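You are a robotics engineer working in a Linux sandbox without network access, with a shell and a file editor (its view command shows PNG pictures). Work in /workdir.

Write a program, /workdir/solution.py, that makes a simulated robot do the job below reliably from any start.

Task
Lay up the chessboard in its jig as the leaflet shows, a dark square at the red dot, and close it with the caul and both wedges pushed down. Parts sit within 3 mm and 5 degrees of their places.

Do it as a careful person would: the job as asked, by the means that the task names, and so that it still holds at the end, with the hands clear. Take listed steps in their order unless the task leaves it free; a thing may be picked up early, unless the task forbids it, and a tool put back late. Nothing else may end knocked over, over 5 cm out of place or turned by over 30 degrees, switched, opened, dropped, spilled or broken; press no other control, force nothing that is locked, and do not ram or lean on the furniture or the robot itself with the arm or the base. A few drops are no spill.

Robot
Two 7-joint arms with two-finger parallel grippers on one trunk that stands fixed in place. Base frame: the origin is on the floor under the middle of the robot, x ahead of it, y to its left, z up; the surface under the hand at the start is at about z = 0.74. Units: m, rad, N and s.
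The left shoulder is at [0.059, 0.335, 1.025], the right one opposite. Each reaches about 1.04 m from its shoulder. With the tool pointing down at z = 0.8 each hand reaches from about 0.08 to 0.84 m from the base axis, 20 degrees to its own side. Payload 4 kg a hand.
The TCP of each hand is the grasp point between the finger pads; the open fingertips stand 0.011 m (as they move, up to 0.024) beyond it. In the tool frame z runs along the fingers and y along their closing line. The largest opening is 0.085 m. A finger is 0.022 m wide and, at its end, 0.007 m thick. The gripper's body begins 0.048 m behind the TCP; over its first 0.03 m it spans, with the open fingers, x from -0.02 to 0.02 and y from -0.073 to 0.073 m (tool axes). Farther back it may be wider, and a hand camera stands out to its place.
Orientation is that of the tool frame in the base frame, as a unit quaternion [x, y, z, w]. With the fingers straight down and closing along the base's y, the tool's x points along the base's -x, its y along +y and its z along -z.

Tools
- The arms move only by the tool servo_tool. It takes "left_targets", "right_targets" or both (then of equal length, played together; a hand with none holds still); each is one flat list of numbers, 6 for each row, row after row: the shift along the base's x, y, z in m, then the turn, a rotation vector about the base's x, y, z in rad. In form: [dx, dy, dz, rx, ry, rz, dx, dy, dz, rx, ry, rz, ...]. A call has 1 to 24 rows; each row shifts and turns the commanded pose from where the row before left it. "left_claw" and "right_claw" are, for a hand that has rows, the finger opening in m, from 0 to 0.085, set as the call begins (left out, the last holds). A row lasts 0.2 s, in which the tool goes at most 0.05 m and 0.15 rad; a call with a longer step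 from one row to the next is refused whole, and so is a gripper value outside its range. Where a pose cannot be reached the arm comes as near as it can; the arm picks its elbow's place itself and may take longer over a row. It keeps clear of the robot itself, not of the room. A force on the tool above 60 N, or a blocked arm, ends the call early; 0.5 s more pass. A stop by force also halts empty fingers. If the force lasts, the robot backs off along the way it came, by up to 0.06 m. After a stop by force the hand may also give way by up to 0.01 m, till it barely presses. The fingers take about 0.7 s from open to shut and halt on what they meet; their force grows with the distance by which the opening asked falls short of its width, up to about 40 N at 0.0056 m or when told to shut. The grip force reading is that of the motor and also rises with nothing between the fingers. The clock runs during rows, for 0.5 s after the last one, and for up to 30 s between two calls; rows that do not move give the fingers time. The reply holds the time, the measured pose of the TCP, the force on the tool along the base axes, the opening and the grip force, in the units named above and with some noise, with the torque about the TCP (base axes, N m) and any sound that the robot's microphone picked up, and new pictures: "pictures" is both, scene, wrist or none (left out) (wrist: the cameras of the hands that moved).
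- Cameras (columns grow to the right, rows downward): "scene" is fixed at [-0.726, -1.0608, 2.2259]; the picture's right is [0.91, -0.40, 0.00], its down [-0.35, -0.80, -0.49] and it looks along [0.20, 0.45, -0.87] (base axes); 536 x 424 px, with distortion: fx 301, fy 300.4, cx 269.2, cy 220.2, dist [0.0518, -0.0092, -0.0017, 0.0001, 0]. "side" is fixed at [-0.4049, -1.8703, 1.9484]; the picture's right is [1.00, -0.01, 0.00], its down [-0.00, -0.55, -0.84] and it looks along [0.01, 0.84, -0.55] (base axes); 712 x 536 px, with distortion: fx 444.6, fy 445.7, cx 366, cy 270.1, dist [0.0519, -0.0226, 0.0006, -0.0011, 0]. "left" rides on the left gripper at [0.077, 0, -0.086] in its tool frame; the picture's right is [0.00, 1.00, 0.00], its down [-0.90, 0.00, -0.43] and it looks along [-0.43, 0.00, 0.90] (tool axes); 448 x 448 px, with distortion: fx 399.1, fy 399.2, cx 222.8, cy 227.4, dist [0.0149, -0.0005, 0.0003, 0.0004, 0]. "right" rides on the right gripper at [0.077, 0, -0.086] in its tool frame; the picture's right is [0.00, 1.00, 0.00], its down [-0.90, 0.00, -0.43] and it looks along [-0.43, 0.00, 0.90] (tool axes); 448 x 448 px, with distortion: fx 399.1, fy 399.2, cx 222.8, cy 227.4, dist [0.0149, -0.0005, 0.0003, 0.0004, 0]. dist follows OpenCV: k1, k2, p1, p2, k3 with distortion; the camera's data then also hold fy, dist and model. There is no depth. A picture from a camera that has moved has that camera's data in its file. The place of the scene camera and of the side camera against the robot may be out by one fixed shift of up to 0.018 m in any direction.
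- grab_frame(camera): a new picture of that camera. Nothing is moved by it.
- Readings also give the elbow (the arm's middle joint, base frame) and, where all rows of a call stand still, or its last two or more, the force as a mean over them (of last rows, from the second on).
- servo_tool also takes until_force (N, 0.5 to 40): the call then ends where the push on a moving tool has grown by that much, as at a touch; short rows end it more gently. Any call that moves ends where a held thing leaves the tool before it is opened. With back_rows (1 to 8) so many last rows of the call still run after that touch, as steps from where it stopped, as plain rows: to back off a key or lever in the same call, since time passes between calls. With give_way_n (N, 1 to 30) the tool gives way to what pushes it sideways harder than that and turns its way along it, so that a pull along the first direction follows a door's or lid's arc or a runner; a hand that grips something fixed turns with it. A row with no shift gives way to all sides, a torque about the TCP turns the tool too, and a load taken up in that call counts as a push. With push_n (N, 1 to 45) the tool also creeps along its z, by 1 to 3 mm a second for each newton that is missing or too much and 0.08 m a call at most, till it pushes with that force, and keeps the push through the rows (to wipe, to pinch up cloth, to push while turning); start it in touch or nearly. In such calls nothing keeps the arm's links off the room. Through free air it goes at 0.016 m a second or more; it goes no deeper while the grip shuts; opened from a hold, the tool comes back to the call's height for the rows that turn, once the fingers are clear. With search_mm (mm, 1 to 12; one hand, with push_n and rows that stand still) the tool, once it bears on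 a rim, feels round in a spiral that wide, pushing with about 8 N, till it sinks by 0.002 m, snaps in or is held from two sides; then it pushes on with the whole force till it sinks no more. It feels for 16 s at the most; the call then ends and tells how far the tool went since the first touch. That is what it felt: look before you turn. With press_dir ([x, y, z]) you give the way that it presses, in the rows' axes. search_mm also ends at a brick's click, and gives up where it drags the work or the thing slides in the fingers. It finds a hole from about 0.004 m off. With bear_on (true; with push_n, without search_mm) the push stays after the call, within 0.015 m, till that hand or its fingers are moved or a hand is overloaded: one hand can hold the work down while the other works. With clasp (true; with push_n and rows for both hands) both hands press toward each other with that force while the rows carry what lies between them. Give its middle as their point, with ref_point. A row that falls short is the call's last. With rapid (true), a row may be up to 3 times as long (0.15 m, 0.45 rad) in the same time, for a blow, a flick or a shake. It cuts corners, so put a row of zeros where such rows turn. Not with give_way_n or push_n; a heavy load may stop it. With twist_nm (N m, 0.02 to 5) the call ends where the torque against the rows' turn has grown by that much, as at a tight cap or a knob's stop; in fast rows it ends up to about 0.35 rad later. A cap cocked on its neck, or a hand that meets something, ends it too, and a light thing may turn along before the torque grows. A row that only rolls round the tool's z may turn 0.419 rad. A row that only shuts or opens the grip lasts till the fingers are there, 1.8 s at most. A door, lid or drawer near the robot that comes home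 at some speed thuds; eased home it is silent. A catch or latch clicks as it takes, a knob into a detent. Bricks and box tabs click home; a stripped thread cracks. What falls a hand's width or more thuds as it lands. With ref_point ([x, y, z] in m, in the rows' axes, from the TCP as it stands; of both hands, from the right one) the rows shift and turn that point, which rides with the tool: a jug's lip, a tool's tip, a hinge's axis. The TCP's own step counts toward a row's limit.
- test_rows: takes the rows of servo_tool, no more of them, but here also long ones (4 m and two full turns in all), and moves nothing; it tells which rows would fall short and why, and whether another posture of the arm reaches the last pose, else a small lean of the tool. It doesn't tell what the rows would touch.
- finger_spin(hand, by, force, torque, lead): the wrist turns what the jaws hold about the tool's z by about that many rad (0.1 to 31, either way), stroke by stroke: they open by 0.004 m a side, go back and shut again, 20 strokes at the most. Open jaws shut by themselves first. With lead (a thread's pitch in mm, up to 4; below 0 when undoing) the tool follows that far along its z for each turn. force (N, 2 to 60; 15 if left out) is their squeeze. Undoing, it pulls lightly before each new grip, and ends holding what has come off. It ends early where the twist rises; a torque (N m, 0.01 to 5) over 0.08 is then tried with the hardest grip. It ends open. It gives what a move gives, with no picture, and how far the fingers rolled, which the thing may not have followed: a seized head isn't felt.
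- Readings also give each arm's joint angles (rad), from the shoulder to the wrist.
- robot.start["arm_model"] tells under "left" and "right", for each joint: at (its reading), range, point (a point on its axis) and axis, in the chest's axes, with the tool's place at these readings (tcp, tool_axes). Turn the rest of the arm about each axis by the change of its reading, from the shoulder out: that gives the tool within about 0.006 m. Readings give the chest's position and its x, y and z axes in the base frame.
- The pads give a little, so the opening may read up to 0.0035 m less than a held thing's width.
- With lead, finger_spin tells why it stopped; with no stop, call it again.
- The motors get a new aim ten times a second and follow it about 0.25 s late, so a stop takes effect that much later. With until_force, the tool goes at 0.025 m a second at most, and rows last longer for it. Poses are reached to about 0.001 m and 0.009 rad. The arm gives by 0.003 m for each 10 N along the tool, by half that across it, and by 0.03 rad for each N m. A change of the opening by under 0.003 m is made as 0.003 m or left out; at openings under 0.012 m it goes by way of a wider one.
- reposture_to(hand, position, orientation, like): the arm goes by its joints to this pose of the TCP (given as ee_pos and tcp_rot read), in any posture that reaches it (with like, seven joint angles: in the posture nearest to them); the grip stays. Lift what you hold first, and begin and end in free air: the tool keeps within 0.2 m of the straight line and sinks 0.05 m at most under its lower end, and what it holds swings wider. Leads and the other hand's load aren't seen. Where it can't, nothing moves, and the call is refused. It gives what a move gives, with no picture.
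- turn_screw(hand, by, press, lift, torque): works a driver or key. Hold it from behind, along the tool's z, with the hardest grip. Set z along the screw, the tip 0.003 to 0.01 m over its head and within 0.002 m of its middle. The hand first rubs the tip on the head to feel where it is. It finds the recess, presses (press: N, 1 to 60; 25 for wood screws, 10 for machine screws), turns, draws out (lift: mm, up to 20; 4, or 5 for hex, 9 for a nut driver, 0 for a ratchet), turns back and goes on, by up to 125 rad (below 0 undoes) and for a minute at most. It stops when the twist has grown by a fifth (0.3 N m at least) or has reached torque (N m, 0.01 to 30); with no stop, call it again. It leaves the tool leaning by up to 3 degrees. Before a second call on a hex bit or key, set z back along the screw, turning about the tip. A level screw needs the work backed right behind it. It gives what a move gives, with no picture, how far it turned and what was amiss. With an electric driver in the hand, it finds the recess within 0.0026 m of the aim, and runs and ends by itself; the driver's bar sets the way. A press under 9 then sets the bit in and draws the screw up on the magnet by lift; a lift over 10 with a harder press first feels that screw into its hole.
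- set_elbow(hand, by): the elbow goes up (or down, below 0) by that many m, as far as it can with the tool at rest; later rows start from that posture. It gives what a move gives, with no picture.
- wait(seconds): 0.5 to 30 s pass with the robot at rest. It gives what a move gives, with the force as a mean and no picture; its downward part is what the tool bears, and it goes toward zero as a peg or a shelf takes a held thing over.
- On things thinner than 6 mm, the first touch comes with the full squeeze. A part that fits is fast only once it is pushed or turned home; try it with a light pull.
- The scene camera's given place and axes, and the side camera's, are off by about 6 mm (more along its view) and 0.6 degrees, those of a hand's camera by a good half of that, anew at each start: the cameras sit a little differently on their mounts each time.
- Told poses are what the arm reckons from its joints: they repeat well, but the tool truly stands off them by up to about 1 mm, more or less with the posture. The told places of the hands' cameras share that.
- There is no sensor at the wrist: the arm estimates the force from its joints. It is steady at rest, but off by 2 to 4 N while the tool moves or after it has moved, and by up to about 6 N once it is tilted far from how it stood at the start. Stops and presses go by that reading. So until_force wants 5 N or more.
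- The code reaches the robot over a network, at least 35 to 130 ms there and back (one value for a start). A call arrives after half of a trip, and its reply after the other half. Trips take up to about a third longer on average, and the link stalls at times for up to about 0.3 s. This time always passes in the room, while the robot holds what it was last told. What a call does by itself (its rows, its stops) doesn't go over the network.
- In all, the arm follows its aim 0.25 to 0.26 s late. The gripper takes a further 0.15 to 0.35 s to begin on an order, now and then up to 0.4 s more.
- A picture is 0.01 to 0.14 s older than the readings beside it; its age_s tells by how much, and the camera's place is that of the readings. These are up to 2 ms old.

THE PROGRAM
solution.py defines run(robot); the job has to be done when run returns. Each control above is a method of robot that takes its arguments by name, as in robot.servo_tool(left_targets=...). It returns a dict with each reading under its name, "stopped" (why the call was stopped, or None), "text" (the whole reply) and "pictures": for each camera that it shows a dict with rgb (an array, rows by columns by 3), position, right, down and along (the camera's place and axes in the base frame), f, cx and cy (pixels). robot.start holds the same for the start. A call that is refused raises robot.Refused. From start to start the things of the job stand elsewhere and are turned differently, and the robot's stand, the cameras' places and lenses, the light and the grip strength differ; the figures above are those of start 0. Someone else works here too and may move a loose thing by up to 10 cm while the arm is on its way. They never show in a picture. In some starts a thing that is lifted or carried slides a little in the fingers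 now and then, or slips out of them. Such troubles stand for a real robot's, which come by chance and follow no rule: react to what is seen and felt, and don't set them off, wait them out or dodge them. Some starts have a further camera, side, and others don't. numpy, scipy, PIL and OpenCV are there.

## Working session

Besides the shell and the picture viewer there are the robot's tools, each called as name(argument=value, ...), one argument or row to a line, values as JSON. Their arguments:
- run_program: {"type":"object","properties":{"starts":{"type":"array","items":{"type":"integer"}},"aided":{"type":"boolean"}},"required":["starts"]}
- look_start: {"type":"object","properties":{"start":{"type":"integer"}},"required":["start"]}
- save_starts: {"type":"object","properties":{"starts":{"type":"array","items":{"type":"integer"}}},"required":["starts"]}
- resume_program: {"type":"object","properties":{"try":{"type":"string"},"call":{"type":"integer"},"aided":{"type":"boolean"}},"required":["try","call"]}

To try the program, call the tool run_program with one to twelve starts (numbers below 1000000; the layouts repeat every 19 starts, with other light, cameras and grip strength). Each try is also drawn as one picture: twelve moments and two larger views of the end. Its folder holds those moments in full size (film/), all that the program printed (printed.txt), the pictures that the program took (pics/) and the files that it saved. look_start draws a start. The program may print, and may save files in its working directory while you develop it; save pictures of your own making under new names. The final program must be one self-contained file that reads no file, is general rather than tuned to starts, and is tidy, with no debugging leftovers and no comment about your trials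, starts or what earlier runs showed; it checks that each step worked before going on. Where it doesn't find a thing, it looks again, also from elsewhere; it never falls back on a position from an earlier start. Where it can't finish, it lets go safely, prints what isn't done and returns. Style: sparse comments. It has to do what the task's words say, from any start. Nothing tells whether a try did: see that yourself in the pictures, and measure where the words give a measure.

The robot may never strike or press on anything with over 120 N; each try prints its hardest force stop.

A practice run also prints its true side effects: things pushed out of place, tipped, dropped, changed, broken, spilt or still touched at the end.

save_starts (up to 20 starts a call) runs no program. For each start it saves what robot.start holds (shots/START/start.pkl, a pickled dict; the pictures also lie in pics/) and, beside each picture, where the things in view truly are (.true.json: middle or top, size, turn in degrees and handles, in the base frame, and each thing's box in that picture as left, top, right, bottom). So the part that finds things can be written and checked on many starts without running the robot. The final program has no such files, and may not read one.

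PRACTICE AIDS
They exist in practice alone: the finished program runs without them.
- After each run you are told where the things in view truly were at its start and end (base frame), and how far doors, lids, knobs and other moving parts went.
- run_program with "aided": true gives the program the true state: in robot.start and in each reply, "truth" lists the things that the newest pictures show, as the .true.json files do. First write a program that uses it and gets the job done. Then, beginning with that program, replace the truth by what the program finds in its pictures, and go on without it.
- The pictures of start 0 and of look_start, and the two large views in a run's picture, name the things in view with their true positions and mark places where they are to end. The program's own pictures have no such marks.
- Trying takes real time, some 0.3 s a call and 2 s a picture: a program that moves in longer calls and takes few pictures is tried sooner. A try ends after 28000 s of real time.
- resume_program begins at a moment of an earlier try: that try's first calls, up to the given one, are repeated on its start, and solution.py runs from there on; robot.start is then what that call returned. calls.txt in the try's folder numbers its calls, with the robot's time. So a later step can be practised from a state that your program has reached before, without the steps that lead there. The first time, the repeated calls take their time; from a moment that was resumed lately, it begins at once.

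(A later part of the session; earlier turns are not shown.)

```bash
cd /workdir && cat src/c_find.py
```

```text
# ---------------------------------------------------------------- finding things

CELL = 3 * MM
WORKSPACE = np.array([[0.15, -0.9], [1.15, 0.9]])
ORDER = ['strip'] * 8 + ['caul'] + ['wedge'] * 2
SYMMETRIES = {'strip': [0 * X, np.pi * X], 'caul': [0 * X, *np.pi * np.eye(3)], 'wedge': [0 * X]}
FLAT, ANY_WAY = np.array([[1, 1, 0, 0, 0, 1], [1, 1, 0.3, 0.3, 0.3, 1]])


def resting(kind):
    """The ways a part can lie on a level face, the one it has in the jig first."""
    shape = SHAPES[kind]
    for face in (4, 2, 3, 0, 1, 5) if kind == 'wedge' else (4, 2):
        normal = shape.normals[0, face]
        axis = X if abs(normal[2]) > 0.99 else unit(np.cross(Z, normal))
        yield pose(shape.offsets[0, face] * Z, axis * np.arccos(-normal[2]))


def upright(part):
    """Whether a part has the side up that it has in the jig."""
    return max((part.T @ pose(turn=flip))[2, 2] for flip in SYMMETRIES[part.kind]) > 0.7


def nudged(thing, x, frame=None):
    """The thing shifted and turned in a frame, by default the base's axes at its own origin."""
    frame = pose(thing.middle) if frame is None else frame
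    return thing.at(frame @ pose(x[:3], x[3:6]) @ inverse(frame) @ thing.T)


def overhead(views, z, paints, known):
    """Cells of a level plane, how much each looks like each material, and how many views show it."""
    rims = np.concatenate([v.on_level(v.size * np.array([[0, 0], [0, 1], [1, 0], [1, 1]]), z)[:, :2] for v in views])
    low, high = np.clip([rims.min(0), rims.max(0)], *WORKSPACE)
    x, y = np.meshgrid(*(np.arange(a, b + CELL, CELL) for a, b in zip(low, high)))
    cells = np.dstack([x, y, np.full_like(x, z)])
    total = sum(cv2.remap(v.likeness(paints, known), (v.project(cells) / 2).astype(np.float32), None, cv2.INTER_LINEAR)
                for v in views)
    return cells, total[..., :-1] / np.maximum(total[..., -1:], 1), total[..., -1]


def sightings(kind, views, z, known, headings=range(0, 360, 4)):
    """Places and headings where the view from above resembles a kind of thing, the likeliest first."""
    thing = Thing(kind, np.eye(4))
    half = int(norm(thing.shape.half[:2]) / CELL) + 4
    x, y = np.meshgrid(*[np.arange(-half, half + 1) * CELL] * 2)
    _, owner, paint, _ = cast(100 * Z, unit(np.dstack([x, y, np.full_like(x, -100)])).reshape(-1, 3), [thing])
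    paints = np.unique(paint[owner == 0])
    patterns = [cv2.GaussianBlur(((paint == p) / (paint == p).sum()).reshape(x.shape).astype(np.float32), (0, 0), 0.7)
                for p in paints]
    cells, likeness, _ = overhead(views, z, paints, known)
    best, yaw = np.full(cells.shape[:2], -1.0), np.zeros(cells.shape[:2])
    for degrees in headings:
        turn = cv2.getRotationMatrix2D((half, half), -degrees, 1)
        scores = [cv2.filter2D(likeness[..., k], -1, cv2.warpAffine(pattern, turn, x.shape), borderType=cv2.BORDER_CONSTANT)
                  for k, pattern in enumerate(patterns)]
        score = np.min(scores, 0)
        yaw[score > best] = degrees * DEG
        best = np.maximum(best, score)
    peaks = (best >= cv2.dilate(best, np.ones((9, 9)))) & (best > 0.02)
    order = np.argsort(-best[peaks])
    return list(zip(cells[peaks][order], yaw[peaks][order], best[peaks][order]))


def refit(thing, views, others, sigma, reaches, frame=None):
    """The thing moved so that its edges meet those in the views, and the share that did."""
    x, met = adjust(lambda x: [(v, nudged(thing, x, frame), others) for v in views], sigma, reaches)
    return nudged(thing, x, frame), met


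def loose_by(shift, turn, freedom=FLAT):
    return np.repeat([shift, turn], 3) * np.maximum(freedom, 1e-3)


def judged(thing, views, others):
    """The shares of a thing's picture that fit it and that only it explains, and the latter's area."""
    shown, fitting, gain = sum(view.judge(thing, others) for view in views)
    return fitting / max(shown, 1), gain / max(shown, 1), gain


def fitted(guess, views, others, freedom, slides=(0, -1, 1, -2, 2, -3, 3)):
    """A part fitted to the views from a rough guess, after its merit; that is 0 if it isn't there."""
    sigma = loose_by(0.006, 0.3 if guess.kind == 'wedge' else 0.08, freedom)
    part, met = refit(guess, views, others, sigma, (10, 5, 3))
    if guess.kind != 'wedge':
        slid = [part.at(part.T @ pose(k * SQUARE * X, k * np.pi * Z)) for k in slides]
        part, met = refit(max(slid, key=lambda t: judged(t, views, others)[2]), views, others, sigma, (10, 3, 2))
    fit, own, gain = judged(part, views, others)
    return gain * (0.3 + met) * (fit > 0.55 and own > 0.2 and met > 0.5), part


def best_views(thing, views, others, least):
    shares = [(view.shows(thing, others), view) for view in views]
    return [view for share, view in sorted(shares, key=lambda pair: -pair[0])[:3] if share > least]


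def let_down(thing, others):
    """The part as it would come to rest on whatever lies under it."""
    points = thing.lattice(0.97)
    sky = thing.middle + 100 * Z
    rays = unit(points - sky)
    heights = sky[2] + rays[:, 2] * cast(sky, rays, others)[0]
    slopes = np.array(list(itertools.product(np.linspace(-0.4, 0.4, 41), repeat=2)))
    lifts = (heights - points[:, 2] - slopes @ (points - thing.middle)[:, :2].T).max(1)
    best = (lifts + 0.1 * MM * norm(slopes)).argmin()
    return nudged(thing, np.r_[lifts[best] * Z, slopes[best, 1], -slopes[best, 0], 0])


class Bench:
    """What is known of the table and the things on it."""

    def __init__(self):
        self.table = Thing('table', pose(0.74 * Z))
        self.jig = self.clutter = None
        self.leaflets, self.loose = [], []
        self.dark_end = 0
        self.done = 0

    @property
    def level(self):
        return self.table.middle[2]

    def place(self, index):
        """The part that belongs in the jig as number index, in its place."""
        if index < 8:
            T = pose((0, -(index + 0.5) * SQUARE, PLATE + 9 * MM), (index + self.dark_end) * np.pi * Z)
        else:
            T = pose(MM * np.array([(0, -200, 27), (52, -219.3, 33), (-52, -219.3, 33)][index - 8]))
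        return Thing(ORDER[index], self.jig.T @ T)

    @property
    def centre(self):
        return apply(self.jig.T, (0, -5 * SQUARE, PLATE))

    def error(self, part):
        """How far a part is from the next place: along the jig's axes in mm, and in degrees."""
        home = self.place(self.done)
        turn = min(norm(turn_between(part.T, home.T @ pose(turn=flip))) for flip in SYMMETRIES[part.kind])
        return np.r_[(part.middle - home.middle) @ self.jig.T[:3, :3] / MM, turn / DEG].round(1)

    def at_home(self, part):
        return (np.abs(self.error(part)) < (2.5, 2.5, 3, 4)).all()

    def entered(self, part):
        """Whether a part is between its walls the right way round, so that a push takes it to the next place."""
        limits = {'strip': (3, 200, 3, 8), 'caul': (2.5, 1.8, 3, 4), 'wedge': (3, 4, 12, 10)}[part.kind]
        return (np.abs(self.error(part)) < limits).all()

    def perched(self, part):
        """Whether a part lies on something other than the table."""
        return np.sort(part.corners[0, :, 2])[:4].mean() > self.level + 3 * MM

    @property
    def laid(self):
        return [self.place(index) for index in range(self.done)]

    def things(self, *but):
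        return [t for t in (self.table, self.jig, *self.leaflets, *self.loose, *self.laid) if t and t not in but]

    def find_fixtures(self, views):
        self.leaflets = []
        for at, yaw, score in sightings('foot', views, self.level, [], range(-135, -44)):
            if score > 0.06 and all(norm(at - t.middle) > 0.45 for t in self.leaflets):
                leaflet = Thing('leaflet', pose(at, yaw * Z))
                self.leaflets.append(refit(leaflet, views, [self.table], loose_by(0.01, 0.04), (15, 8))[0])
        for at, yaw, score in sightings('jig', views, self.level + PLATE, self.leaflets)[:1]:
            if score > 0.12:
                jig = Thing('jig', pose(at - PLATE * Z, yaw * Z))
                self.jig = refit(jig, views, [self.table], loose_by(0.01, 0.04), (12, 6))[0]

    def calibrate(self, camera, views):
        """Fit a camera's mount and the jig's place to views of the jig from all sides."""
        mount, jig = camera.error, self.jig

        def arrange(x):
            camera.error = mount @ pose(x[6:9], x[9:])
            return [(view, nudged(jig, x), [self.table]) for view in views]

        x, met = adjust(arrange, np.r_[loose_by(0.005, 0.01), loose_by(0.005, 0.01, 1)], (12, 8, 5, 3, 2))
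        self.jig = arrange(x)[0][1]
        return met

    def missing(self, kind):
        return ORDER[self.done:].count(kind) - sum(part.kind == kind for part in self.loose)

    @property
    def complete(self):
        return not any(map(self.missing, ORDER))

    def guesses(self, kind, at, yaw, view, others):
        """Poses of a part that could be behind a sighting: in a pocket, or every way up on the table or on something."""
        for place in map(self.place, range(max(self.done, 9), len(ORDER))):
            if kind == 'wedge' and norm(place.middle - at) < 0.04:
                yield place, ANY_WAY
        pixel = view.project(at)
        turns = np.arange(8) * np.pi / 4 if kind == 'wedge' else [0]
        for rest, turn in itertools.product(resting(kind), turns):
            seen_at = self.level + rest[2, 3] * (1 if kind == 'wedge' else 1.5)
            flat = Thing(kind, pose((*view.on_level(pixel, seen_at)[:2], self.level), (yaw + turn) * Z) @ rest)
            yield flat, FLAT
            lift = let_down(flat, others).middle[2] - flat.middle[2]
            if lift > 2 * MM:
                parallax = view.on_level(pixel, seen_at + lift) - view.on_level(pixel, seen_at)
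                yield let_down(flat.at(shifted(flat.T, parallax)), others), ANY_WAY

    def identify(self, kind, at, yaw, views, others, last=None):
        """The part that best explains a sighting, or None; last is how it lay before."""
        views = best_views(let_down(Thing(kind, pose(at, yaw * Z)), others), views, others, 0.2)
        if not views:
            return None
        fits = [fitted(guess, views, others, freedom) for guess, freedom in self.guesses(kind, at, yaw, views[0], others)]
        fits = [(merit * (clearance([part], others) > -4 * MM), part) for merit, part in fits if merit]
        if last:
            merit, part = fitted(last, views, others, FLAT, slides=[0])
            fits.append((1.15 * merit, part))
        merit, part = max(fits, key=lambda pair: pair[0], default=(0, None))
        return part if merit else None

    def search(self, views):
        """Look for the parts that are unaccounted for, at the height of the table and of the board."""
        for kind, lift in itertools.product(dict.fromkeys(ORDER), (0, 0.03)):
            if views and self.missing(kind):
                seen_at = self.level + lift + SHAPES[kind].half[2] * (1 if kind == 'wedge' else 1.5)
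                likely = sightings(kind, views, seen_at, self.things(self.table, self.jig))
                for at, yaw, _ in likely[:3 * self.missing(kind) + 2]:
                    part = self.missing(kind) and self.identify(kind, at, yaw, views, self.things())
                    if part:
                        self.loose.append(part)

    def update(self, parts, views):
        """Forget those of the parts whose places the views show to be empty."""
        for part in parts:
            showing = best_views(part, views, self.things(part), 0.5)
            if showing and judged(part, showing, self.things(part))[0] < 0.5:
                self.loose.remove(part)

    def review(self, views):
        """Count the parts as laid only up to the first that isn't seen in its place."""
        laid, self.done = self.laid, 0
        self.loose += laid
        for part in laid:
            others = self.things(part)
            showing = best_views(part, views, others, 0.15)
            if showing:
                seen, met = refit(part, showing, others, loose_by(2 * MM, 0.02), (6, 3, 2))
                say('review', self.error(seen), round(met, 2), round(judged(seen, showing, others)[0], 2))
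                if met + judged(seen, showing, others)[0] < 1.1 or not self.at_home(seen):
                    part.T = seen.T
                    break
            self.loose.remove(part)
            self.done += 1

    def take_stock(self, views):
        self.update(list(self.loose), views)
        self.search(views)

    def map_clutter(self, views):
        """Note where the table isn't seen to be bare, apart from the places of the parts."""
        cells, likeness, _ = overhead(views, self.level, [TABLE], self.things(self.table))
        sky = self.centre + 100 * Z
        parts = cast(sky, unit(cells - sky).reshape(-1, 3), self.loose)[1].reshape(cells.shape[:2]) >= 0
        clutter = np.uint8((likeness[..., 0] <= 0) & ~cv2.dilate(np.uint8(parts), np.ones((7, 7))).astype(bool))
        clutter = cv2.morphologyEx(clutter, cv2.MORPH_OPEN, np.ones((3, 3)))
        self.clutter = cells[::2, ::2][clutter[::2, ::2] > 0]

    def cluttered(self, part):
        return (norm(self.clutter[:, None, :2] - part.lattice()[:, :2]).min(1) < 0.01).sum()

    def free_places(self, kind, side):
        """Frames on the table with room around a part, the nearest to an arm's side of the jig first."""
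        half = SHAPES[kind].half[:2] + (0.05 if kind == 'wedge' else 0.025)
        taken = np.concatenate([self.clutter, *(part.lattice() for part in self.loose)])[:, :2]
        best = self.centre[:2] + (-0.1, 0.2 * side)
        grid = np.array(list(itertools.product(np.arange(0.36, 0.75, 0.03), np.arange(-0.54, 0.55, 0.03))))
        places = [pose((*at, self.level), quarter * np.pi / 2 * Z) for at in sorted(grid, key=lambda at: norm(at - best))
                  for quarter in range(4) if (np.abs(taken - at) > np.roll(half, quarter)).any(1).all()]
        return places[:40]

    def find_dot(self, views):
        """Note at which end of the fence the red dot is; False if it isn't seen."""
        for end, side in enumerate((1, -1)):
            pixels = [view.project(apply(self.jig.T, RED_DOT * [side, 1, 1])) for view in views]
            if any(view.inside(p) and view.sample(p[None])[0, 1] > 0.75 for view, p in zip(views, pixels)):
                self.dark_end = end
                return True
        return False

    def sight_jig(self, view, *hiding):
        """Bring the jig's place into line with what this hand sees of it now."""
        jig, rest = self.jig, [self.table, *self.loose, *hiding]

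        def arrange(x):
            self.jig = nudged(jig, x, pose(view.tool[:3, 3]))
            group = [self.jig, *self.laid]
            return [(view, thing, [t for t in rest + group if t is not thing]) for thing in group[:1] + group[1:9][-2:]]

        x, met = adjust(arrange, loose_by(MM, 0.002, [1, 1, 0.2, 0, 0, 1]), (4, 2, 2))
        arrange(x * (met > 0.4))
        say('jig', (x[[0, 1, 2, 5]] * 1000).round(1), round(met, 2))

    def confirm(self, part, views):
        """Update a part and its neighbours from close views; returns the part, or None if it's gone."""
        self.update([other for other in self.loose if other is not part], views)
        self.loose.remove(part)
        found = self.identify(part.kind, part.middle, heading(part.T[:3, 0]), views, self.things(), part)
        self.loose += [found] * bool(found)
        self.search(views)
        return found

    def stays(self, part, view):
        """Whether a part is still where it was."""
        seen, met = refit(part, [view], self.things(part), loose_by(2 * MM, 0.02), (4, 2))
        say('stays', round(met, 2), round(judged(seen, [view], self.things(part))[0], 2), ((seen.middle - part.middle) * 1000).round(1))
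        return met > 0.5 and judged(seen, [view], self.things(part))[0] > 0.5 and norm(seen.middle - part.middle) < 2.5 * MM

    def in_hand(self, held, view):
        """The held part as the hand's camera shows it, in the tool's frame; None if it isn't there."""
        part, others, grip = held.at(view.tool @ held.T), self.things(), view.tool @ pose(0.02 * Z)
        sigma = np.array([2 * MM, MM, 2.5 * MM, 0.02, 0.02 if held.kind == 'wedge' else 0.08, 0.004])
        best = (0, None, 0)
        for slide, sink, swing in itertools.product((0, -0.012, 0.012), (0, 0.006), (0, -0.2, 0.2)):
            guess = nudged(part, np.array([slide, 0, sink, 0, swing, 0]), grip)
            seen, met = refit(guess, [view], others, sigma, (6, 3, 2, 1), grip)
            fit = judged(seen, [view], others)[0]
            best = max(best, (fit * met * (0.8 if slide or sink or swing else 1), seen, fit), key=lambda entry: entry[0])
            if best[0] > 0.65:
                break
        say('in hand', round(best[0], 2), round(best[2], 2), best[1] and (apply(inverse(grip), best[1].middle) - apply(inverse(grip), part.middle)).round(4) * 1000, best[1] and (turn_between(part.T, best[1].T) @ grip[:3, :3] / DEG).round(1))
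        return held.at(inverse(view.tool) @ best[1].T) if best[0] > 0.3 else None
```

```bash
cd /workdir && cat src/a_geom.py src/b_view.py
```

```text
"""Lay up a chessboard in its jig: eight strips, the caul, two wedges."""
import collections
import contextlib
import functools
import itertools

import cv2
import numpy as np
from scipy.spatial.transform import Rotation

MM = 0.001
DEG = np.pi / 180
X, Y, Z = np.eye(3)


# ---------------------------------------------------------------- poses and shapes

def pose(at=(0, 0, 0), turn=(0, 0, 0)):
    T = np.eye(4)
    T[:3, :3] = cv2.Rodrigues(np.array(turn, float))[0]
    T[:3, 3] = at
    return T


def inverse(T):
    out = np.eye(4)
    out[:3, :3] = T[:3, :3].T
    out[:3, 3] = -T[:3, 3] @ T[:3, :3]
    return out


def apply(T, points):
    return np.asarray(points) @ T[:3, :3].T + T[:3, 3]


def shifted(T, by):
    return pose(by) @ T


def turned(T, turn):
    """Turn about the base's axes through the pose's own origin."""
    out = pose(turn=turn) @ T
    out[:3, 3] = T[:3, 3]
    return out


def turn_between(A, B):
    return Rotation.from_matrix(B[:3, :3] @ A[:3, :3].T).as_rotvec()


def norm(v):
    return np.linalg.norm(v, axis=-1)


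def unit(v):
    return v / np.maximum(norm(v), 1e-12)[..., None]


def heading(v):
    return np.arctan2(v[1], v[0])


def wrap(angle):
    return (angle + np.pi) % (2 * np.pi) - np.pi


def block(x, y, z, low_y=None):
    """Corners of a box given in mm; low_y gives other y limits at the first z."""
    ys = (low_y or y, y)
    return MM * np.array([[x[i], ys[k][j], z[k]] for i, j, k in itertools.product((0, 1), repeat=3)])


FACES = np.array([[0, 1, 3, 2], [4, 5, 7, 6], [0, 1, 5, 4], [2, 3, 7, 6], [0, 2, 6, 4], [1, 3, 7, 5]])
EDGES = np.array([(a, a + b) for a in range(8) for b in (1, 2, 4) if not a & b])
TABLE, LIGHT, DARK, RED, CHERRY, PLY, OAK, PAPER, HAND = range(9)


class Shape:
    """A union of convex six-sided blocks, each with its material."""

    def __init__(self, blocks, paints, lines=()):
        self.corners = np.array(blocks)
        self.paints = np.broadcast_to(paints, len(blocks))
        quads = self.corners[:, FACES]
        normals = unit(np.cross(quads[:, :, 2] - quads[:, :, 0], quads[:, :, 3] - quads[:, :, 1]))
        middles = quads.mean(2)
        self.middles = self.corners.mean(1)
        self.normals = normals * np.sign(((middles - self.middles[:, None]) * normals).sum(-1))[..., None]
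        self.offsets = (self.normals * middles).sum(-1)
        self.radii = norm(self.corners - self.middles[:, None]).max(1)
        self.half = np.abs(self.corners).max((0, 1))
        self.lines = np.array([*self.corners[:, EDGES].reshape(-1, 2, 3), *lines])


class Thing:
    def __init__(self, kind, T, shape=None):
        self.kind, self.T, self.shape = kind, T, shape or SHAPES[kind]

    def at(self, T):
        return Thing(self.kind, T, self.shape)

    @property
    def middle(self):
        return self.T[:3, 3]

    @property
    def corners(self):
        return apply(self.T, self.shape.corners)

    @property
    def normals(self):
        return self.shape.normals @ self.T[:3, :3].T

    def lattice(self, share=1.0):
        """Points spread evenly through a one-block thing."""
        weights = [np.stack([0.5 - t, 0.5 + t], -1) for t in (np.linspace(-0.5, 0.5, n) * share for n in (13, 3, 3))]
        return np.einsum('ai,bj,ck,ijkx->abcx', *weights, self.corners[0].reshape(2, 2, 2, 3)).reshape(-1, 3)


SQUARE = 24 * MM
PLATE = 12 * MM
RED_DOT = MM * np.array([-106, 9, 22.2])


def strip_shape():
    """The strip runs along x with its dark end at -x."""
    ring = [(-12, -9), (12, -9), (12, 9), (-12, 9)]
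    joints = [MM * np.array([(x, *ring[i]), (x, *ring[i - 1])]) for x in range(-72, 73, 24) for i in range(4)]
    return Shape([block((-96, 96), (-12, 12), (-9, 9))], LIGHT, joints)


def jig_shape():
    """The origin is on the table under the middle of the fence's inner face; the pockets lie at -y."""
    low, high = (12, 22.2), (12, 31.3)
    blocks = [block((-118, 118), (-258, 22), (0, 12)), block((-114.8, 114.8), (0, 18), low)]
    for side in (-1, 1):
        x = side * 52
        blocks += [block((side * 96.8, side * 114.8), (-206.9, 0), low),
                   block((x - 15.9, x + 15.9), (-256.2, -226.6), high, (-256.2, -223.5)),
                   block((x - 21.9, x - 15.9), (-256.2, -213.1), high), block((x + 15.9, x + 21.9), (-256.2, -213.1), high)]
    return Shape(blocks, [PLY] + [OAK] * 9)


def finger_reach(opening):
    """How far the fingertips stand beyond the TCP."""
    return np.sqrt(0.0575 ** 2 - (opening / 2 - 0.0055) ** 2) - 0.033


@functools.lru_cache(maxsize=200)
def hand_shape(opening):
    tip, w = finger_reach(opening) / MM, opening / 2 / MM
    blocks = []
    for s in (-1, 1):
        blocks += [block((-11, 11), (s * w, s * (w + 7)), (tip - 38, tip)),
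                   block((-9, 9), (s * w, s * (w + 13.4)), (tip - 38, tip - 5.5)),
                   block((-18, 18), (s * w, s * (w + 22)), (-48, tip - 36), (s * min(w, 12), s * min(w + 46, 73)))]
    blocks += [block((-20, 20), (-73, 73), (-110, -48)), block((-56, 42), (-42, 42), (-150, -72)),
               block((40, 101), (-17, 17), (-115, -77)), block((-48, 88), (-48, 48), (-330, -135))]
    return Shape(blocks, HAND)


SHAPES = {
    'strip': strip_shape(),
    'caul': Shape([block((-96, 96), (-8, 8), (-15, 15))], RED),
    'wedge': Shape([block((-15, 15), (-10.3, 10.3), (-21, 21), (-3.1, 10.3))], CHERRY),
    'jig': jig_shape(),
    'table': Shape([block((-3000, 3000), (-3000, 3000), (-40, 0))], TABLE),
    'leaflet': Shape([block((-210, 210), (125, 128), (0, 265), (0, 193))], PAPER),
    'foot': Shape([block((-210, 210), (1.5, 13.5), (0, 1)), block((-225, 225), (-16.5, -1.5), (0, 1))], [PAPER, TABLE]),
}


def clearance(movers, obstacles):
    """A lower bound of the gap between two lists of things, from their faces."""
    def spread(a, b):
        corners, normals = (np.concatenate([getattr(t, key) for t in a]) for key in ('corners', 'normals'))
        own = (normals @ corners.transpose(0, 2, 1)).max(-1)
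        other = np.concatenate([t.corners for t in b])
        reach = (normals.reshape(-1, 3) @ other.reshape(-1, 3).T).reshape(len(own), 6, -1, 8).min(-1)
        return (reach - own[..., None]).max(1)
    return np.maximum(spread(movers, obstacles), spread(obstacles, movers).T).min()


def cast(origin, rays, things):
    """Distance, owner, material and upward slope of the first face along each unit ray."""
    depth = np.full(len(rays), np.inf)
    owner, paint, up = np.full(len(rays), -1), np.full(len(rays), HAND), np.ones(len(rays))
    for index, thing in enumerate(things):
        shape = thing.shape
        start, ways = apply(inverse(thing.T), origin), rays @ thing.T[:3, :3]
        for k in range(6 if thing.kind == 'hand' else len(shape.corners)):
            to = shape.middles[k] - start
            near = np.flatnonzero(to @ to - (ways @ to) ** 2 < shape.radii[k] ** 2)
            if not len(near):
                continue
            slope = ways[near] @ shape.normals[k].T
            t = (shape.offsets[k] - shape.normals[k] @ start) / np.where(slope == 0, 1e-12, slope)
            enter = np.where(slope < 0, t, -np.inf)
            face, first = enter.argmax(1), enter.max(1)
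            hit = (first > 0) & (first < np.where(slope >= 0, t, np.inf).min(1)) & (first < depth[near])
            near = near[hit]
            depth[near], owner[near], paint[near] = first[hit], index, shape.paints[k]
            up[near] = thing.normals[k, face[hit], 2]
            if thing.kind == 'strip':
                square = np.clip((start[0] + ways[near, 0] * first[hit]) // SQUARE, -4, 3)
                paint[near] = np.where(square % 2, LIGHT, DARK)
    return depth, owner, paint, up


# ---------------------------------------------------------------- pictures

# Log green, log red/green and log blue/green of each material's top face, against the table's.
COLOURS = np.array([[0, 0, 0], [.68, .23, -.04], [-.32, .44, -.03], [-.55, 1.12, -.16], [-.05, .63, -.26],
                    [.64, .26, -.09], [.42, .38, -.31], [.62, .17, .08], [-1.1, .16, .03]])
SHADE = np.array([-.55, .01, -.06])


def expected_colour(paint, up):
    return COLOURS[paint] + SHADE * (1 - np.clip(up, 0, 1))[..., None]


def mismatch(colour, expected):
    """0 where a colour is as expected, up to 1; shadows are forgiven more than highlights, unknown hues wholly."""
    d = np.nan_to_num(colour - expected)
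    hue = (d[..., 1] / (0.09 + 0.14 * expected[..., 1])) ** 2 + (d[..., 2] / 0.15) ** 2
    square = (d[..., 0] / np.where(d[..., 0] > 0, 0.55, 1.4)) ** 2 + hue / np.where(expected[..., 1] > 0.9, 3, 1)
    return np.clip(square * 1.25 - 0.25, 0, 1)


def linear(colour):
    """Brightness (weighted down) and two colour differences: the space in which edges are located."""
    green = np.exp(colour[..., :1])
    return green * np.concatenate([np.full_like(green, 0.4), np.exp(colour[..., 1:]) - 1], -1)


def log_colour(rgb):
    r, g, b = np.log(cv2.GaussianBlur(rgb.astype(np.float32), (0, 0), 0.7) + 4).transpose(2, 0, 1)
    return np.dstack([g, r - g, b - g])


class Camera:
    """What is learnt of a hand's camera: its colour cast and the error of its mount."""

    def __init__(self):
        self.cast = None
        self.error = np.eye(4)

    def balance(self, colour):
        if self.cast is None:
            lit = colour[colour[..., 0] >= np.percentile(colour[..., 0], 15)]
            self.cast = np.median(lit[lit[:, 1] < np.percentile(lit[:, 1], 20) + 0.04], 0)[1:]
        colour[..., 1:] -= self.cast
        few = colour[::4, ::4].reshape(-1, 3)
        levels = np.concatenate([few[norm(few[:, 1:] - COLOURS[m, 1:]) < 0.06, 0] - COLOURS[m, 0]
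                                 for m in (TABLE, LIGHT, PLY)])
        colour[..., 0] -= np.median(levels if len(levels) > 100 else few[:, 0])
        return colour


class View:
    def __init__(self, picture, camera, tool, opening):
        self.camera, self.tool = camera, tool
        self.hand = Thing('hand', tool, hand_shape(opening))
        self.told = pose(picture['position'])
        self.told[:3, :3] = Rotation.from_matrix(np.array([picture[k] for k in ('right', 'down', 'along')]).T).as_matrix()
        self.focal = np.array([picture['f'], picture.get('fy', picture['f'])])
        self.centre = np.array([picture['cx'], picture['cy']])
        K = np.diag([*self.focal, 1.0])
        K[:2, 2] = self.centre
        rgb = np.ascontiguousarray(picture['rgb'])
        self.size = np.array(rgb.shape[1::-1])
        maps = cv2.initUndistortRectifyMap(K, np.array(picture.get('dist', [0.0] * 5), float), None, K,
                                           rgb.shape[1::-1], cv2.CV_32FC1)
        rgb = cv2.remap(rgb, *maps, cv2.INTER_CUBIC, borderMode=cv2.BORDER_REPLICATE)
        self.colour = camera.balance(log_colour(rgb))
        self.signal = linear(self.colour)
        # The hue of pale things is unknown where the picture is overexposed.
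        clipped = (cv2.blur(rgb, (3, 3)) > 246) & (self.colour[..., 1:2] < 0.5)
        self.colour[..., 1:][clipped[..., [0, 2]] | clipped[..., 1:2]] = np.nan

    @property
    def T(self):
        return self.told @ self.camera.error

    def project(self, points):
        local = apply(inverse(self.T), points)
        return local[..., :2] / np.maximum(local[..., 2:], 0.01) * self.focal + self.centre

    def rays(self, pixels):
        flat = (pixels - self.centre) / self.focal
        return unit(np.concatenate([flat, np.ones_like(flat[..., :1])], -1)) @ self.T[:3, :3].T

    def on_level(self, pixels, z):
        rays, origin = self.rays(pixels), self.T[:3, 3]
        return origin + rays * ((z - origin[2]) / np.minimum(rays[..., 2:], -0.05))

    def inside(self, pixels, margin=4):
        return ((pixels > margin) & (pixels < self.size - 1 - margin)).all(-1)

    def scale(self, point):
        """Pixels to the metre near a point."""
        return self.focal[0] / max(norm(point - self.T[:3, 3]), 0.09)

    def trace(self, pixels, things):
        return cast(self.T[:3, 3], self.rays(pixels), [*things, self.hand])

    def shows(self, thing, others):
        """The share of a part that is in plain view."""
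        pixels = self.project(thing.lattice(0.8))
        inside = self.inside(pixels)
        return (self.trace(pixels[inside], [thing, *others])[1] == 0).sum() / len(pixels) if inside.any() else 0.0

    def sample(self, pixels):
        column, row = np.rint(pixels).astype(int).T
        return self.colour[row, column]

    def likeness(self, paints, known):
        """At half size, how much more each pixel is like each material than like the known things, and a mask."""
        pixels = np.dstack(np.meshgrid(*(np.arange(0.0, n, 2) for n in self.size)))
        _, owner, paint, up = (a.reshape(pixels.shape[:2]) for a in self.trace(pixels.reshape(-1, 2), known))
        colour, shown = self.colour[::2, ::2], (owner < 0) | np.isin(paint, (LIGHT, DARK, RED, CHERRY))
        unexplained = mismatch(colour, expected_colour(paint, up))
        costs = [mismatch(colour, COLOURS[paint]) for paint in paints]
        alike = [np.where(owner < 0, 0.5 - cost, (unexplained - cost) / 2) for cost in costs]
        return (np.dstack([*alike, shown]) * shown[..., None]).astype(np.float32)

    def judge(self, thing, others):
        """Areas in pixels: where the thing would show, where it fits there, and what it explains that the others don't."""
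        outline = self.project(thing.corners.reshape(-1, 3))
        low, high = np.maximum(outline.min(0), 2), np.minimum(outline.max(0), self.size - 3)
        if (high <= low).any():
            return np.zeros(3)
        step = max(1, int(np.sqrt((high - low).prod() / 3000)))
        pixels = np.dstack(np.meshgrid(*(np.arange(np.ceil(a), b, step) for a, b in zip(low, high)))).reshape(-1, 2)
        _, owner, paint, up = self.trace(pixels, [thing, *others])
        pixels, colour = pixels[owner == 0], expected_colour(paint, up)[owner == 0]
        seen = self.sample(pixels)
        cost, without = mismatch(seen, colour), mismatch(seen, expected_colour(*self.trace(pixels, others)[2:]))
        return step ** 2 * np.array([len(cost), (1 - cost).sum(), (without - cost).sum()])

    def edge_points(self, thing, others, reach):
        """Points on the thing's visible edges, their normals in the picture and where the edges are seen."""
        ends = thing.shape.lines
        counts = np.clip(norm(ends[:, 1] - ends[:, 0]) * self.scale(thing.middle) / 5, 2, 60).astype(int)
        line = np.repeat(np.arange(len(ends)), counts)
        way = ends[line, 1] - ends[line, 0]
        points = ends[line, 0] + way * np.concatenate([(np.arange(n) + 0.7) / (n + 0.4) for n in counts])[:, None]
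        world = apply(thing.T, points)
        pixels = self.project(world)
        along = unit(self.project(apply(thing.T, points + 0.01 * way)) - pixels)
        keep = self.inside(pixels)
        keep[keep] = self.trace(pixels[keep], [thing, *others])[0] > norm(world[keep] - self.T[:3, 3]) - 0.5 * MM
        points, pixels, along = points[keep], pixels[keep], along[keep]
        normal = along[:, ::-1] * [1, -1]

        beside = pixels[:, None] + np.array([-3, -1, 1, 3])[:, None] * normal[:, None]
        _, _, paint, up = self.trace(beside.reshape(-1, 2), [thing, *others])
        sides = linear(expected_colour(paint, up)).reshape(-1, 4, 3)
        step = sides[:, 2] - sides[:, 1]
        clutter = norm(sides[:, 0] - sides[:, 1]) + norm(sides[:, 3] - sides[:, 2])
        keep = (norm(step) > 0.1) & (paint.reshape(-1, 4) != HAND).all(1)
        points, pixels, along, normal, step, clutter = (a[keep] for a in (points, pixels, along, normal, step, clutter))
        if not len(points):
            return points, normal, pixels, np.zeros(0)

        offsets = np.arange(-reach - 1.5, reach + 1.6, 0.5)
        grid = (pixels[:, None] + offsets[:, None] * normal[:, None]).astype(np.float32)
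        profile = sum(cv2.remap(self.signal, grid + np.float32(t * along[:, None]), None, cv2.INTER_LINEAR,
                                borderMode=cv2.BORDER_REPLICATE) for t in (-1.5, 0, 1.5)) / 3
        profile = (profile * step[:, None]).sum(-1) / (step * step).sum(-1)[:, None]
        rise, offsets = profile[:, 4:] - profile[:, :-4], offsets[2:-2]
        mid = rise[:, 1:-1]
        peaks = (mid >= rise[:, :-2]) & (mid > rise[:, 2:])
        merit = np.where(peaks, np.minimum(mid, 0.5) / (1 + (offsets[1:-1] / reach) ** 2), 0)
        best, rows = merit.argmax(1) + 1, np.arange(len(points))
        a, b, c = rise[rows, best - 1], rise[rows, best], rise[rows, best + 1]
        shift = offsets[best] + np.clip(0.25 * (a - c) / np.minimum(a - 2 * b + c, -1e-6), -0.5, 0.5)
        weight = (merit.max(1) > 0) * (b > 0.12) * np.clip(norm(step) / 0.3, 0, 1) / (1 + 2 * clutter / norm(step))
        return points, normal, pixels + shift[:, None] * normal, weight


def adjust(arrange, sigma, reaches):
    """Fit parameters with the prior sigma so that the edges of arrange(x) meet those in the pictures.

    arrange gives (view, thing, others) triples; each round searches as far as its reach, in mm.
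    Returns the parameters and the share of edges that were met.
    """
    sigma = np.asarray(sigma, float)
    x = np.zeros(len(sigma))
    for reach in reaches:
        sights = arrange(x * sigma)
        spans = [np.clip(round(reach * MM * view.scale(thing.middle)), 2, 30) for view, thing, _ in sights]
        found = [view.edge_points(thing, others, span) for (view, thing, others), span in zip(sights, spans)]
        weight = np.concatenate([f[3] for f in found])
        span = np.repeat(spans, [len(f[3]) for f in found])

        def misfit(x):
            return np.concatenate([((view.project(apply(thing.T, points)) - seen) * normal).sum(1)
                                   for (view, thing, _), (points, normal, seen, _) in zip(arrange(x * sigma), found)])

        x0, r0 = x, misfit(x)
        J = np.array([(misfit(x + 1e-3 * e) - r0) / 1e-3 for e in np.eye(len(x))]).T
        for share in np.geomspace(1 / 2, 1 / 6, 8):
            scale = np.maximum(span * share, 0.5)
            w = weight / (1 + ((r0 + J @ (x - x0)) / scale) ** 2) / (2 * np.minimum(scale, 1.5)) ** 2
            x = np.linalg.solve(J.T * w @ J + np.eye(len(x)), J.T * w @ (J @ x0 - r0))
    met = (np.abs(misfit(x)) < 1.5) & (weight > 0)
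    return x * sigma, met.sum() / max(len(met), 10)
```

```bash
cd /workdir && cat src/d_arm.py; sed -n 38,92p src/f_job.py; cat dev/tail.py; cat dev/x_drop.py; cat dev/ok.py; cat dev/ends.py; ls
```

```text
# ---------------------------------------------------------------- arms

class Setback(Exception):
    """A step didn't work; the job goes on after a fresh look."""


DOWN = pose(turn=np.pi * Y)


def hand_pose(at, yaw, pitch=0.0, roll=0.0):
    """Fingers down; at yaw 0 the camera is on the robot's side, and pitch leans the hand toward the camera."""
    return pose(at, yaw * Z) @ pose(turn=-pitch * Y) @ pose(turn=roll * X) @ DOWN


def hand_angles(T):
    return Rotation.from_matrix((T @ DOWN)[:3, :3]).as_euler('ZYX') * [1, -1, 1]


def sweep(A, B, long_way=False):
    """Poses from A to B, a row apart, with the hand turning either way round."""
    angles = hand_angles(A)
    change, shift = wrap(hand_angles(B) - angles), B[:3, 3] - A[:3, 3]
    change[0] -= long_way * np.copysign(2 * np.pi, change[0])
    count = int(max(norm(shift) / 0.04, norm(change) / 0.125)) + 1
    return [hand_pose(A[:3, 3] + s * shift, *(angles + s * change)) for s in np.linspace(0, 1, count + 1)]


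def rows_between(A, B, step, turn=0.14):
    change = np.r_[B[:3, 3] - A[:3, 3], turn_between(A, B)]
    count = int(max(norm(change[:3]) / step, norm(change[3:]) / turn)) + 1
    return [change / count] * count


def poses_along(path, step, turn):
    T = path[0]
    for A, B in zip(path, path[1:]):
        for row in rows_between(A, B, step, turn):
            T = shifted(turned(T, row[3:]), row[:3])
            yield T


class Arm:
    WRIST = 0.31
    SPAN = (0.27, 0.712)

    def __init__(self, robot, name):
        self.robot, self.name, self.side = robot, name, 1 if name == 'left' else -1
        self.camera = Camera()
        model = robot.start['arm_model'][name]
        chest = pose(robot.start['chest position'])
        chest[:3, :3] = np.transpose(robot.start['chest axes'])
        tool = pose(model['tcp'])
        tool[:3, :3] = np.transpose(model['tool_axes'])
        self.rest, self.rest_tool, self.limits = np.array(model['at']), chest @ tool, np.array(model['range'])
        self.points, self.axes = apply(chest, model['point']), unit(np.array(model['axis']) @ chest[:3, :3].T)
        self.shoulder = self.points[1]
        self.note(robot.start)
        self.aim = self.T
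        self.held = None
        self.park = self.lookout(0.48, 0.46)

    def lookout(self, x, y):
        """A pose high over the arm's own side of the table, with the camera looking down."""
        return hand_pose((x, y * self.side, 1.09), np.pi, -22 * DEG)

    def quarters(self):
        """The four yaws square to the base, the nearest to the hand's own first."""
        return sorted(np.arange(4) * np.pi / 2, key=lambda yaw: abs(wrap(yaw - hand_angles(self.aim)[0])))

    def note(self, reply):
        self.reply = reply
        self.T = pose(reply[self.name + '_ee_pos'], Rotation.from_quat(reply[self.name + '_tcp_rot']).as_rotvec())
        self.joints = np.array(reply[self.name + '_joint angles'])
        self.opening = reply[self.name + '_width']

    def forward(self, joints):
        T, axes, points = np.eye(4), [], []
        for axis, point, angle in zip(self.axes, self.points, joints - self.rest):
            axes.append(T[:3, :3] @ axis)
            points.append(apply(T, point))
            link = pose(turn=axis * angle)
            link[:3, 3] = point - link[:3, :3] @ point
            T = T @ link
        T = T @ self.rest_tool
        return T, np.hstack([np.cross(axes, T[:3, 3] - points), axes]).T

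    def solve(self, joints, goal, free=np.ones(7), rounds=2):
        for _ in range(rounds):
            T, J = self.forward(joints)
            J = J * free
            error = np.r_[goal[:3, 3] - T[:3, 3], turn_between(T, goal)]
            step = J.T @ np.linalg.solve(J @ J.T + 1e-5 * np.eye(6), error)
            joints = joints + step / max(1, np.abs(step).max() / 0.4)
        return joints

    def allowed(self, joints, margin=0.08):
        return (joints > self.limits[:, 0] + margin).all() and (joints < self.limits[:, 1] - margin).all()

    def stretch(self, T):
        return norm(T[:3, 3] - self.WRIST * T[:3, 2] - self.shoulder)

    def reaches(self, T):
        return self.SPAN[0] < self.stretch(T) < self.SPAN[1]

    def postures(self, T):
        """Elbow-up joint angles for a pose, the least swivelled first."""
        wrist = T[:3, 3] - self.WRIST * T[:3, 2] - self.shoulder
        for swivel in (-0.2, 0.3, -0.6, 0.7, -1.0):
            joints = np.array([heading(wrist) * self.axes[0, 2], 0.7, swivel, 1.4, 0, 1.0, 0])
            now, J = self.forward(joints)
            joints[6] = turn_between(now, T) @ J[3:, 6]
            joints = wrap(self.solve(joints, T, np.arange(7) != 2, 12))
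            now = self.forward(joints)[0]
            if self.allowed(joints, 0.2) and norm(now[:3, 3] - T[:3, 3]) < MM and norm(turn_between(now, T)) < 0.01:
                yield joints

    def rehearse(self, path, joints):
        """The joint angles after following a path, or None if it leaves the arm's range."""
        if max(map(self.stretch, path)) > self.SPAN[1] + 0.012:
            return None
        for T in poses_along(path, 0.05, 0.2):
            joints = self.solve(joints, T)
            if not self.allowed(joints):
                return None
        return joints

    def servo(self, rows, picture=False, **options):
        """Play rows; returns the reason if they were stopped."""
        if 'claw' in options:
            options[self.name + '_claw'] = float(np.clip(options.pop('claw'), 0, 0.085))
        for first in range(0, len(rows), 24):
            if picture and first + 24 >= len(rows):
                options['pictures'] = 'wrist'
            targets = [float(v) for row in rows[first:first + 24] for v in row]
            self.note(self.robot.servo_tool(**{self.name + '_targets': targets}, **options))
            if self.reply['stopped']:
                self.aim = self.T
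                break
        return self.reply['stopped']

    def follow(self, path, step=0.041, turn=0.14, **options):
        """Go through the poses; returns the reason if stopped on the way."""
        rows = [row for A, B in zip([self.aim, *path], path) for row in rows_between(A, B, step, turn)]
        self.aim = path[-1]
        return self.servo(rows + [np.zeros(6)], **options)

    def move(self, path, **options):
        """Go through the poses, which must not be hindered."""
        stopped = self.follow(path, **options)
        if stopped:
            raise Setback(stopped)
        self.arrive(path[-1])

    def arrive(self, T):
        if self.off(T, 3.5 * MM, 0.035) and not self.off(T, 10 * MM, 0.1):
            self.trim(T, 1.5 * MM)
        if self.off(T, 3.5 * MM, 0.035):
            self.aim = self.T
            raise Setback('the %s hand fell short' % self.name)

    def feel(self, path, force, **options):
        """Go through the poses until the hand meets a force; returns whether it did."""
        stopped = self.follow(path, until_force=force, **options)
        if stopped and 'as much as was asked' not in stopped:
            raise Setback(stopped)
        return bool(stopped)

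    def halt(self):
        self.note(self.robot.wait(seconds=0.5))

    @property
    def load(self):
        return self.held.at(self.T @ self.held.T)

    def off(self, T, distance, angle):
        return norm(T[:3, 3] - self.T[:3, 3]) > distance or norm(turn_between(self.T, T)) > angle

    def trim(self, T, within=0.5 * MM):
        """Correct what is left between the measured pose and the one wanted."""
        for _ in range(3):
            if not self.off(T, within, within / 0.1):
                break
            stopped = self.servo(rows_between(self.T, T, 0.01) + [np.zeros(6)])
            if stopped:
                raise Setback(stopped)
        self.aim = T

    def reposture(self, T, joints):
        self.note(self.robot.reposture_to(hand=self.name, position=T[:3, 3].tolist(), like=joints.tolist(),
                                          orientation=Rotation.from_matrix(T[:3, :3]).as_quat().tolist()))
        self.aim = self.T if self.reply['stopped'] else T
        self.arrive(T)

    def grip(self, opening):
        return self.servo([np.zeros(6)] * 5, claw=opening)

    def view(self):
        picture = self.reply['pictures'].get(self.name) or self.robot.grab_frame(camera=self.name)['pictures'][self.name]
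        return View(picture, self.camera, self.T, self.opening)

            if other is not arm and other.off(other.park, 0.02, 0.1):
                self.travel(other, [other.park])

    def survey(self):
        views = []
        for arm in self.arms:
            for x, y in ((0.48, 0.15), (0.75, 0.15), (0.75, 0.46), (0.48, 0.46)):
                if self.travel(arm, [arm.lookout(x, y)], picture=True):
                    views.append(arm.view())
        return views

    def look_at(self, arm, point, distance, yaws):
        self.make_room(arm)
        if self.travel(arm, self.planner.vantages(arm, point, distance, yaws), picture=True):
            return [arm.view()]
        return []

    def look_around(self):
        """Views of the table from other places than the survey's, and farther out."""
        points = ((0.6, 0.2), (0.3, 0.12), (0.33, 0.45), (0.6, 0.68), (0.85, 0.5))
        return [view for arm in self.arms for x, y in points
                for view in self.look_at(arm, np.array([x, y * arm.side, self.bench.level]), 0.4, arm.quarters())]

    def glance(self):
        """A view of the place where a hand was last at work."""
        arm = max(self.arms, key=lambda arm: norm(arm.aim[:3, 3] - arm.park[:3, 3]))
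        return self.look_at(arm, np.r_[arm.aim[:2, 3], self.bench.level], 0.33, arm.quarters())

    def inspect(self):
        """Two views of the jig."""
        arm = min(self.arms, key=lambda arm: norm(arm.aim[:3, 3] - self.bench.centre))
        return [view for yaw in arm.quarters()[:2] for view in self.look_at(arm, self.bench.centre, 0.29, [yaw])]

    def prepare(self):
        """Find the jig, fit both cameras to it and find the parts."""
        bench = self.bench
        for arm in self.arms:
            arm.camera = Camera()
            if abs(arm.joints[0]) > np.pi / 2:
                self.reposture(arm, next(arm.postures(arm.park)))
        views = self.survey()
        bench.find_fixtures(views)
        if self.failures:
            views += self.look_around()
            bench.find_fixtures(views)
        if not bench.jig:
            raise Setback('the jig was not found')
        for arm in reversed(self.arms):
            for yaw in (180, 90, 0, -90):
                views += self.look_at(arm, bench.centre, 0.29, [yaw * DEG])
            met = bench.calibrate(arm.camera, [view for view in views if view.camera is arm.camera])
            say('calibrated', arm.name, round(met, 2), bench.jig.middle)
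            if met < 0.7:
                raise Setback('the jig was not seen clearly')
        if not bench.find_dot(views):


# ---- dev tail
import pickle, time, traceback


class Spy:
    def __init__(self, robot):
        self._r, self.log = robot, [('start', {}, self.strip(robot.start))]

    @staticmethod
    def strip(reply):
        out = {k: v for k, v in reply.items() if k not in ('pictures',)}
        out['pictures'] = {c: {k: v for k, v in p.items() if k != 'rgb'} for c, p in reply.get('pictures', {}).items()}
        return out

    def __getattr__(self, name):
        f = getattr(self._r, name)
        if not callable(f) or name == 'Refused':
            return f
        def call(**kw):
            reply = f(**kw)
            self.log.append((name, kw, self.strip(reply)))
            return reply
        return call


def say(*a):
    line = ' '.join(map(str, ('[%d]' % (len(SPY.log) - 1), *a)))
    with open('said.txt', 'a') as f:
        f.write(line + '\n')
    if a[0] in ('SETBACK', 'STAGING', 'NOT IN', 'DRAG', 'HANDOVER'):
        print(line[:90])


_run = run


def run(robot):
    global SPY
    np.set_printoptions(suppress=True, linewidth=170, precision=4)
    SPY = Spy(robot)
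    t = time.process_time()
    try:
        _run(SPY)
    except Exception:
        print(traceback.format_exc())
    print('cpu %.0f s, calls %d' % (time.process_time() - t, len(SPY.log)))
    pickle.dump(SPY.log, open('log.pkl', 'wb'))
# dev only: let parts fall on purpose to exercise the recovery
_follow = Arm.follow
DROP = {'left': {'strip': 2, 'caul': 1, 'wedge': 2}, 'p': {'strip': 0.2, 'caul': 0.75, 'wedge': 0.45}}
def follow(self, path, step=0.041, turn=0.14, **options):
    rng = DROP.setdefault('rng', np.random.default_rng(int(abs(self.robot.start['left_ee_pos'][0]) * 1e4) + SEED))
    kind = self.held and self.held.kind
    if kind and DROP['left'][kind] and rng.random() < DROP['p'][kind] * (1 if len(path) > 3 else 0.08):
        DROP['left'][kind] -= 1
        rows = [row for A, B in zip([self.aim, *path], path) for row in rows_between(A, B, step, turn)]
        k = max(int(len(rows) * rng.uniform(0.1, 1.0) ** 0.6) - 2, 1)
        self.servo(rows[:k], until_force=10) if len(path) <= 3 else self.servo(rows[:k])
        self.servo(rows[k:][:3 * (len(path) > 3)] + [np.zeros(6)] * 2, claw=self.opening + 0.01)
        self.servo([np.zeros(6)] * 2)
        self.servo(rows_between(self.T, shifted(self.T, 0.03 * Z), 0.02))
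        self.grip(0)
        self.aim = self.T
        return 'DROPPED ' + kind
    return _follow(self, path, step, turn, **options)
Arm.follow = follow
SEED = 0
import sys,glob,pickle,re,numpy as np
# verdict from the last truth in an aided log
for run in sorted(glob.glob('/workdir/runs/%s*'%sys.argv[1])):
    log=pickle.load(open(run+'/log.pkl','rb')); T=[t for t in log[-1][2].get('truth',[])]
    S=sorted([t for t in T if t['name']=='checkered strip'],key=lambda t:-t['centre'][1]); C=[t for t in T if t['name']=='red caul']; W=sorted([t for t in T if t['name']=='cherry wedge'],key=lambda t:t['centre'][0])
    if (len(S),len(C),len(W))!=(8,1,2): print(run[14:],'count',len(S),len(C),len(W)); continue
    x=round((S[0]['centre'][0]-.005)/.05)*.05+.005; f=round((S[0]['centre'][1]+.012-.038)/.05)*.05+.038
    want=[(x,f-.012-.024*k,.761) for k in range(8)]+[(x,f-.2,.767),(x-.052,f-.2193,.773),(x+.052,f-.2193,.773)]
    e=np.array([t['centre'] for t in S+C+W])-want
    yaw=[(t['yaw']+180*(t.get('tilt',0)>170 and 'strip' in t['name'])-w+180)%360-180 for t,w in zip(S+W,[-90,90]*4+[-90,-90])]+[abs(C[0]['yaw'])-90]
    said=open(run+'/said.txt').read()
    print(run[14:],'max mm',(np.abs(e).max(0)*1000).round(1),'yaw',max(map(abs,yaw)),'tilt',max(t.get('tilt',0) for t in S+C+W),'setbacks',said.count('SETBACK'),'OK' if np.linalg.norm(e,axis=1).max()<.003 and max(map(abs,yaw))<5 else 'BAD')
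import sys,glob,cv2,numpy as np,json
# last close view of the jig in each run of a batch
tiles=[]
for run in sorted(glob.glob('/workdir/runs/%s*'%sys.argv[1])):
    f=sorted(glob.glob(run+'/pics/*.png'))[int(sys.argv[2]) if len(sys.argv)>2 else -1]
    im=cv2.imread(f); im=np.clip(im*(200/np.percentile(im,99)),0,255).astype(np.uint8)
    cv2.putText(im,run.split('start')[-1],(5,22),0,.8,(0,255,255),2); tiles.append(im)
while len(tiles)%4: tiles.append(tiles[0]*0)
cv2.imwrite('/workdir/view/a.png',np.vstack([np.hstack(tiles[i:i+4]) for i in range(0,len(tiles),4)]))
dev
pics
runs
shots
solution.py
src
start0
view
```

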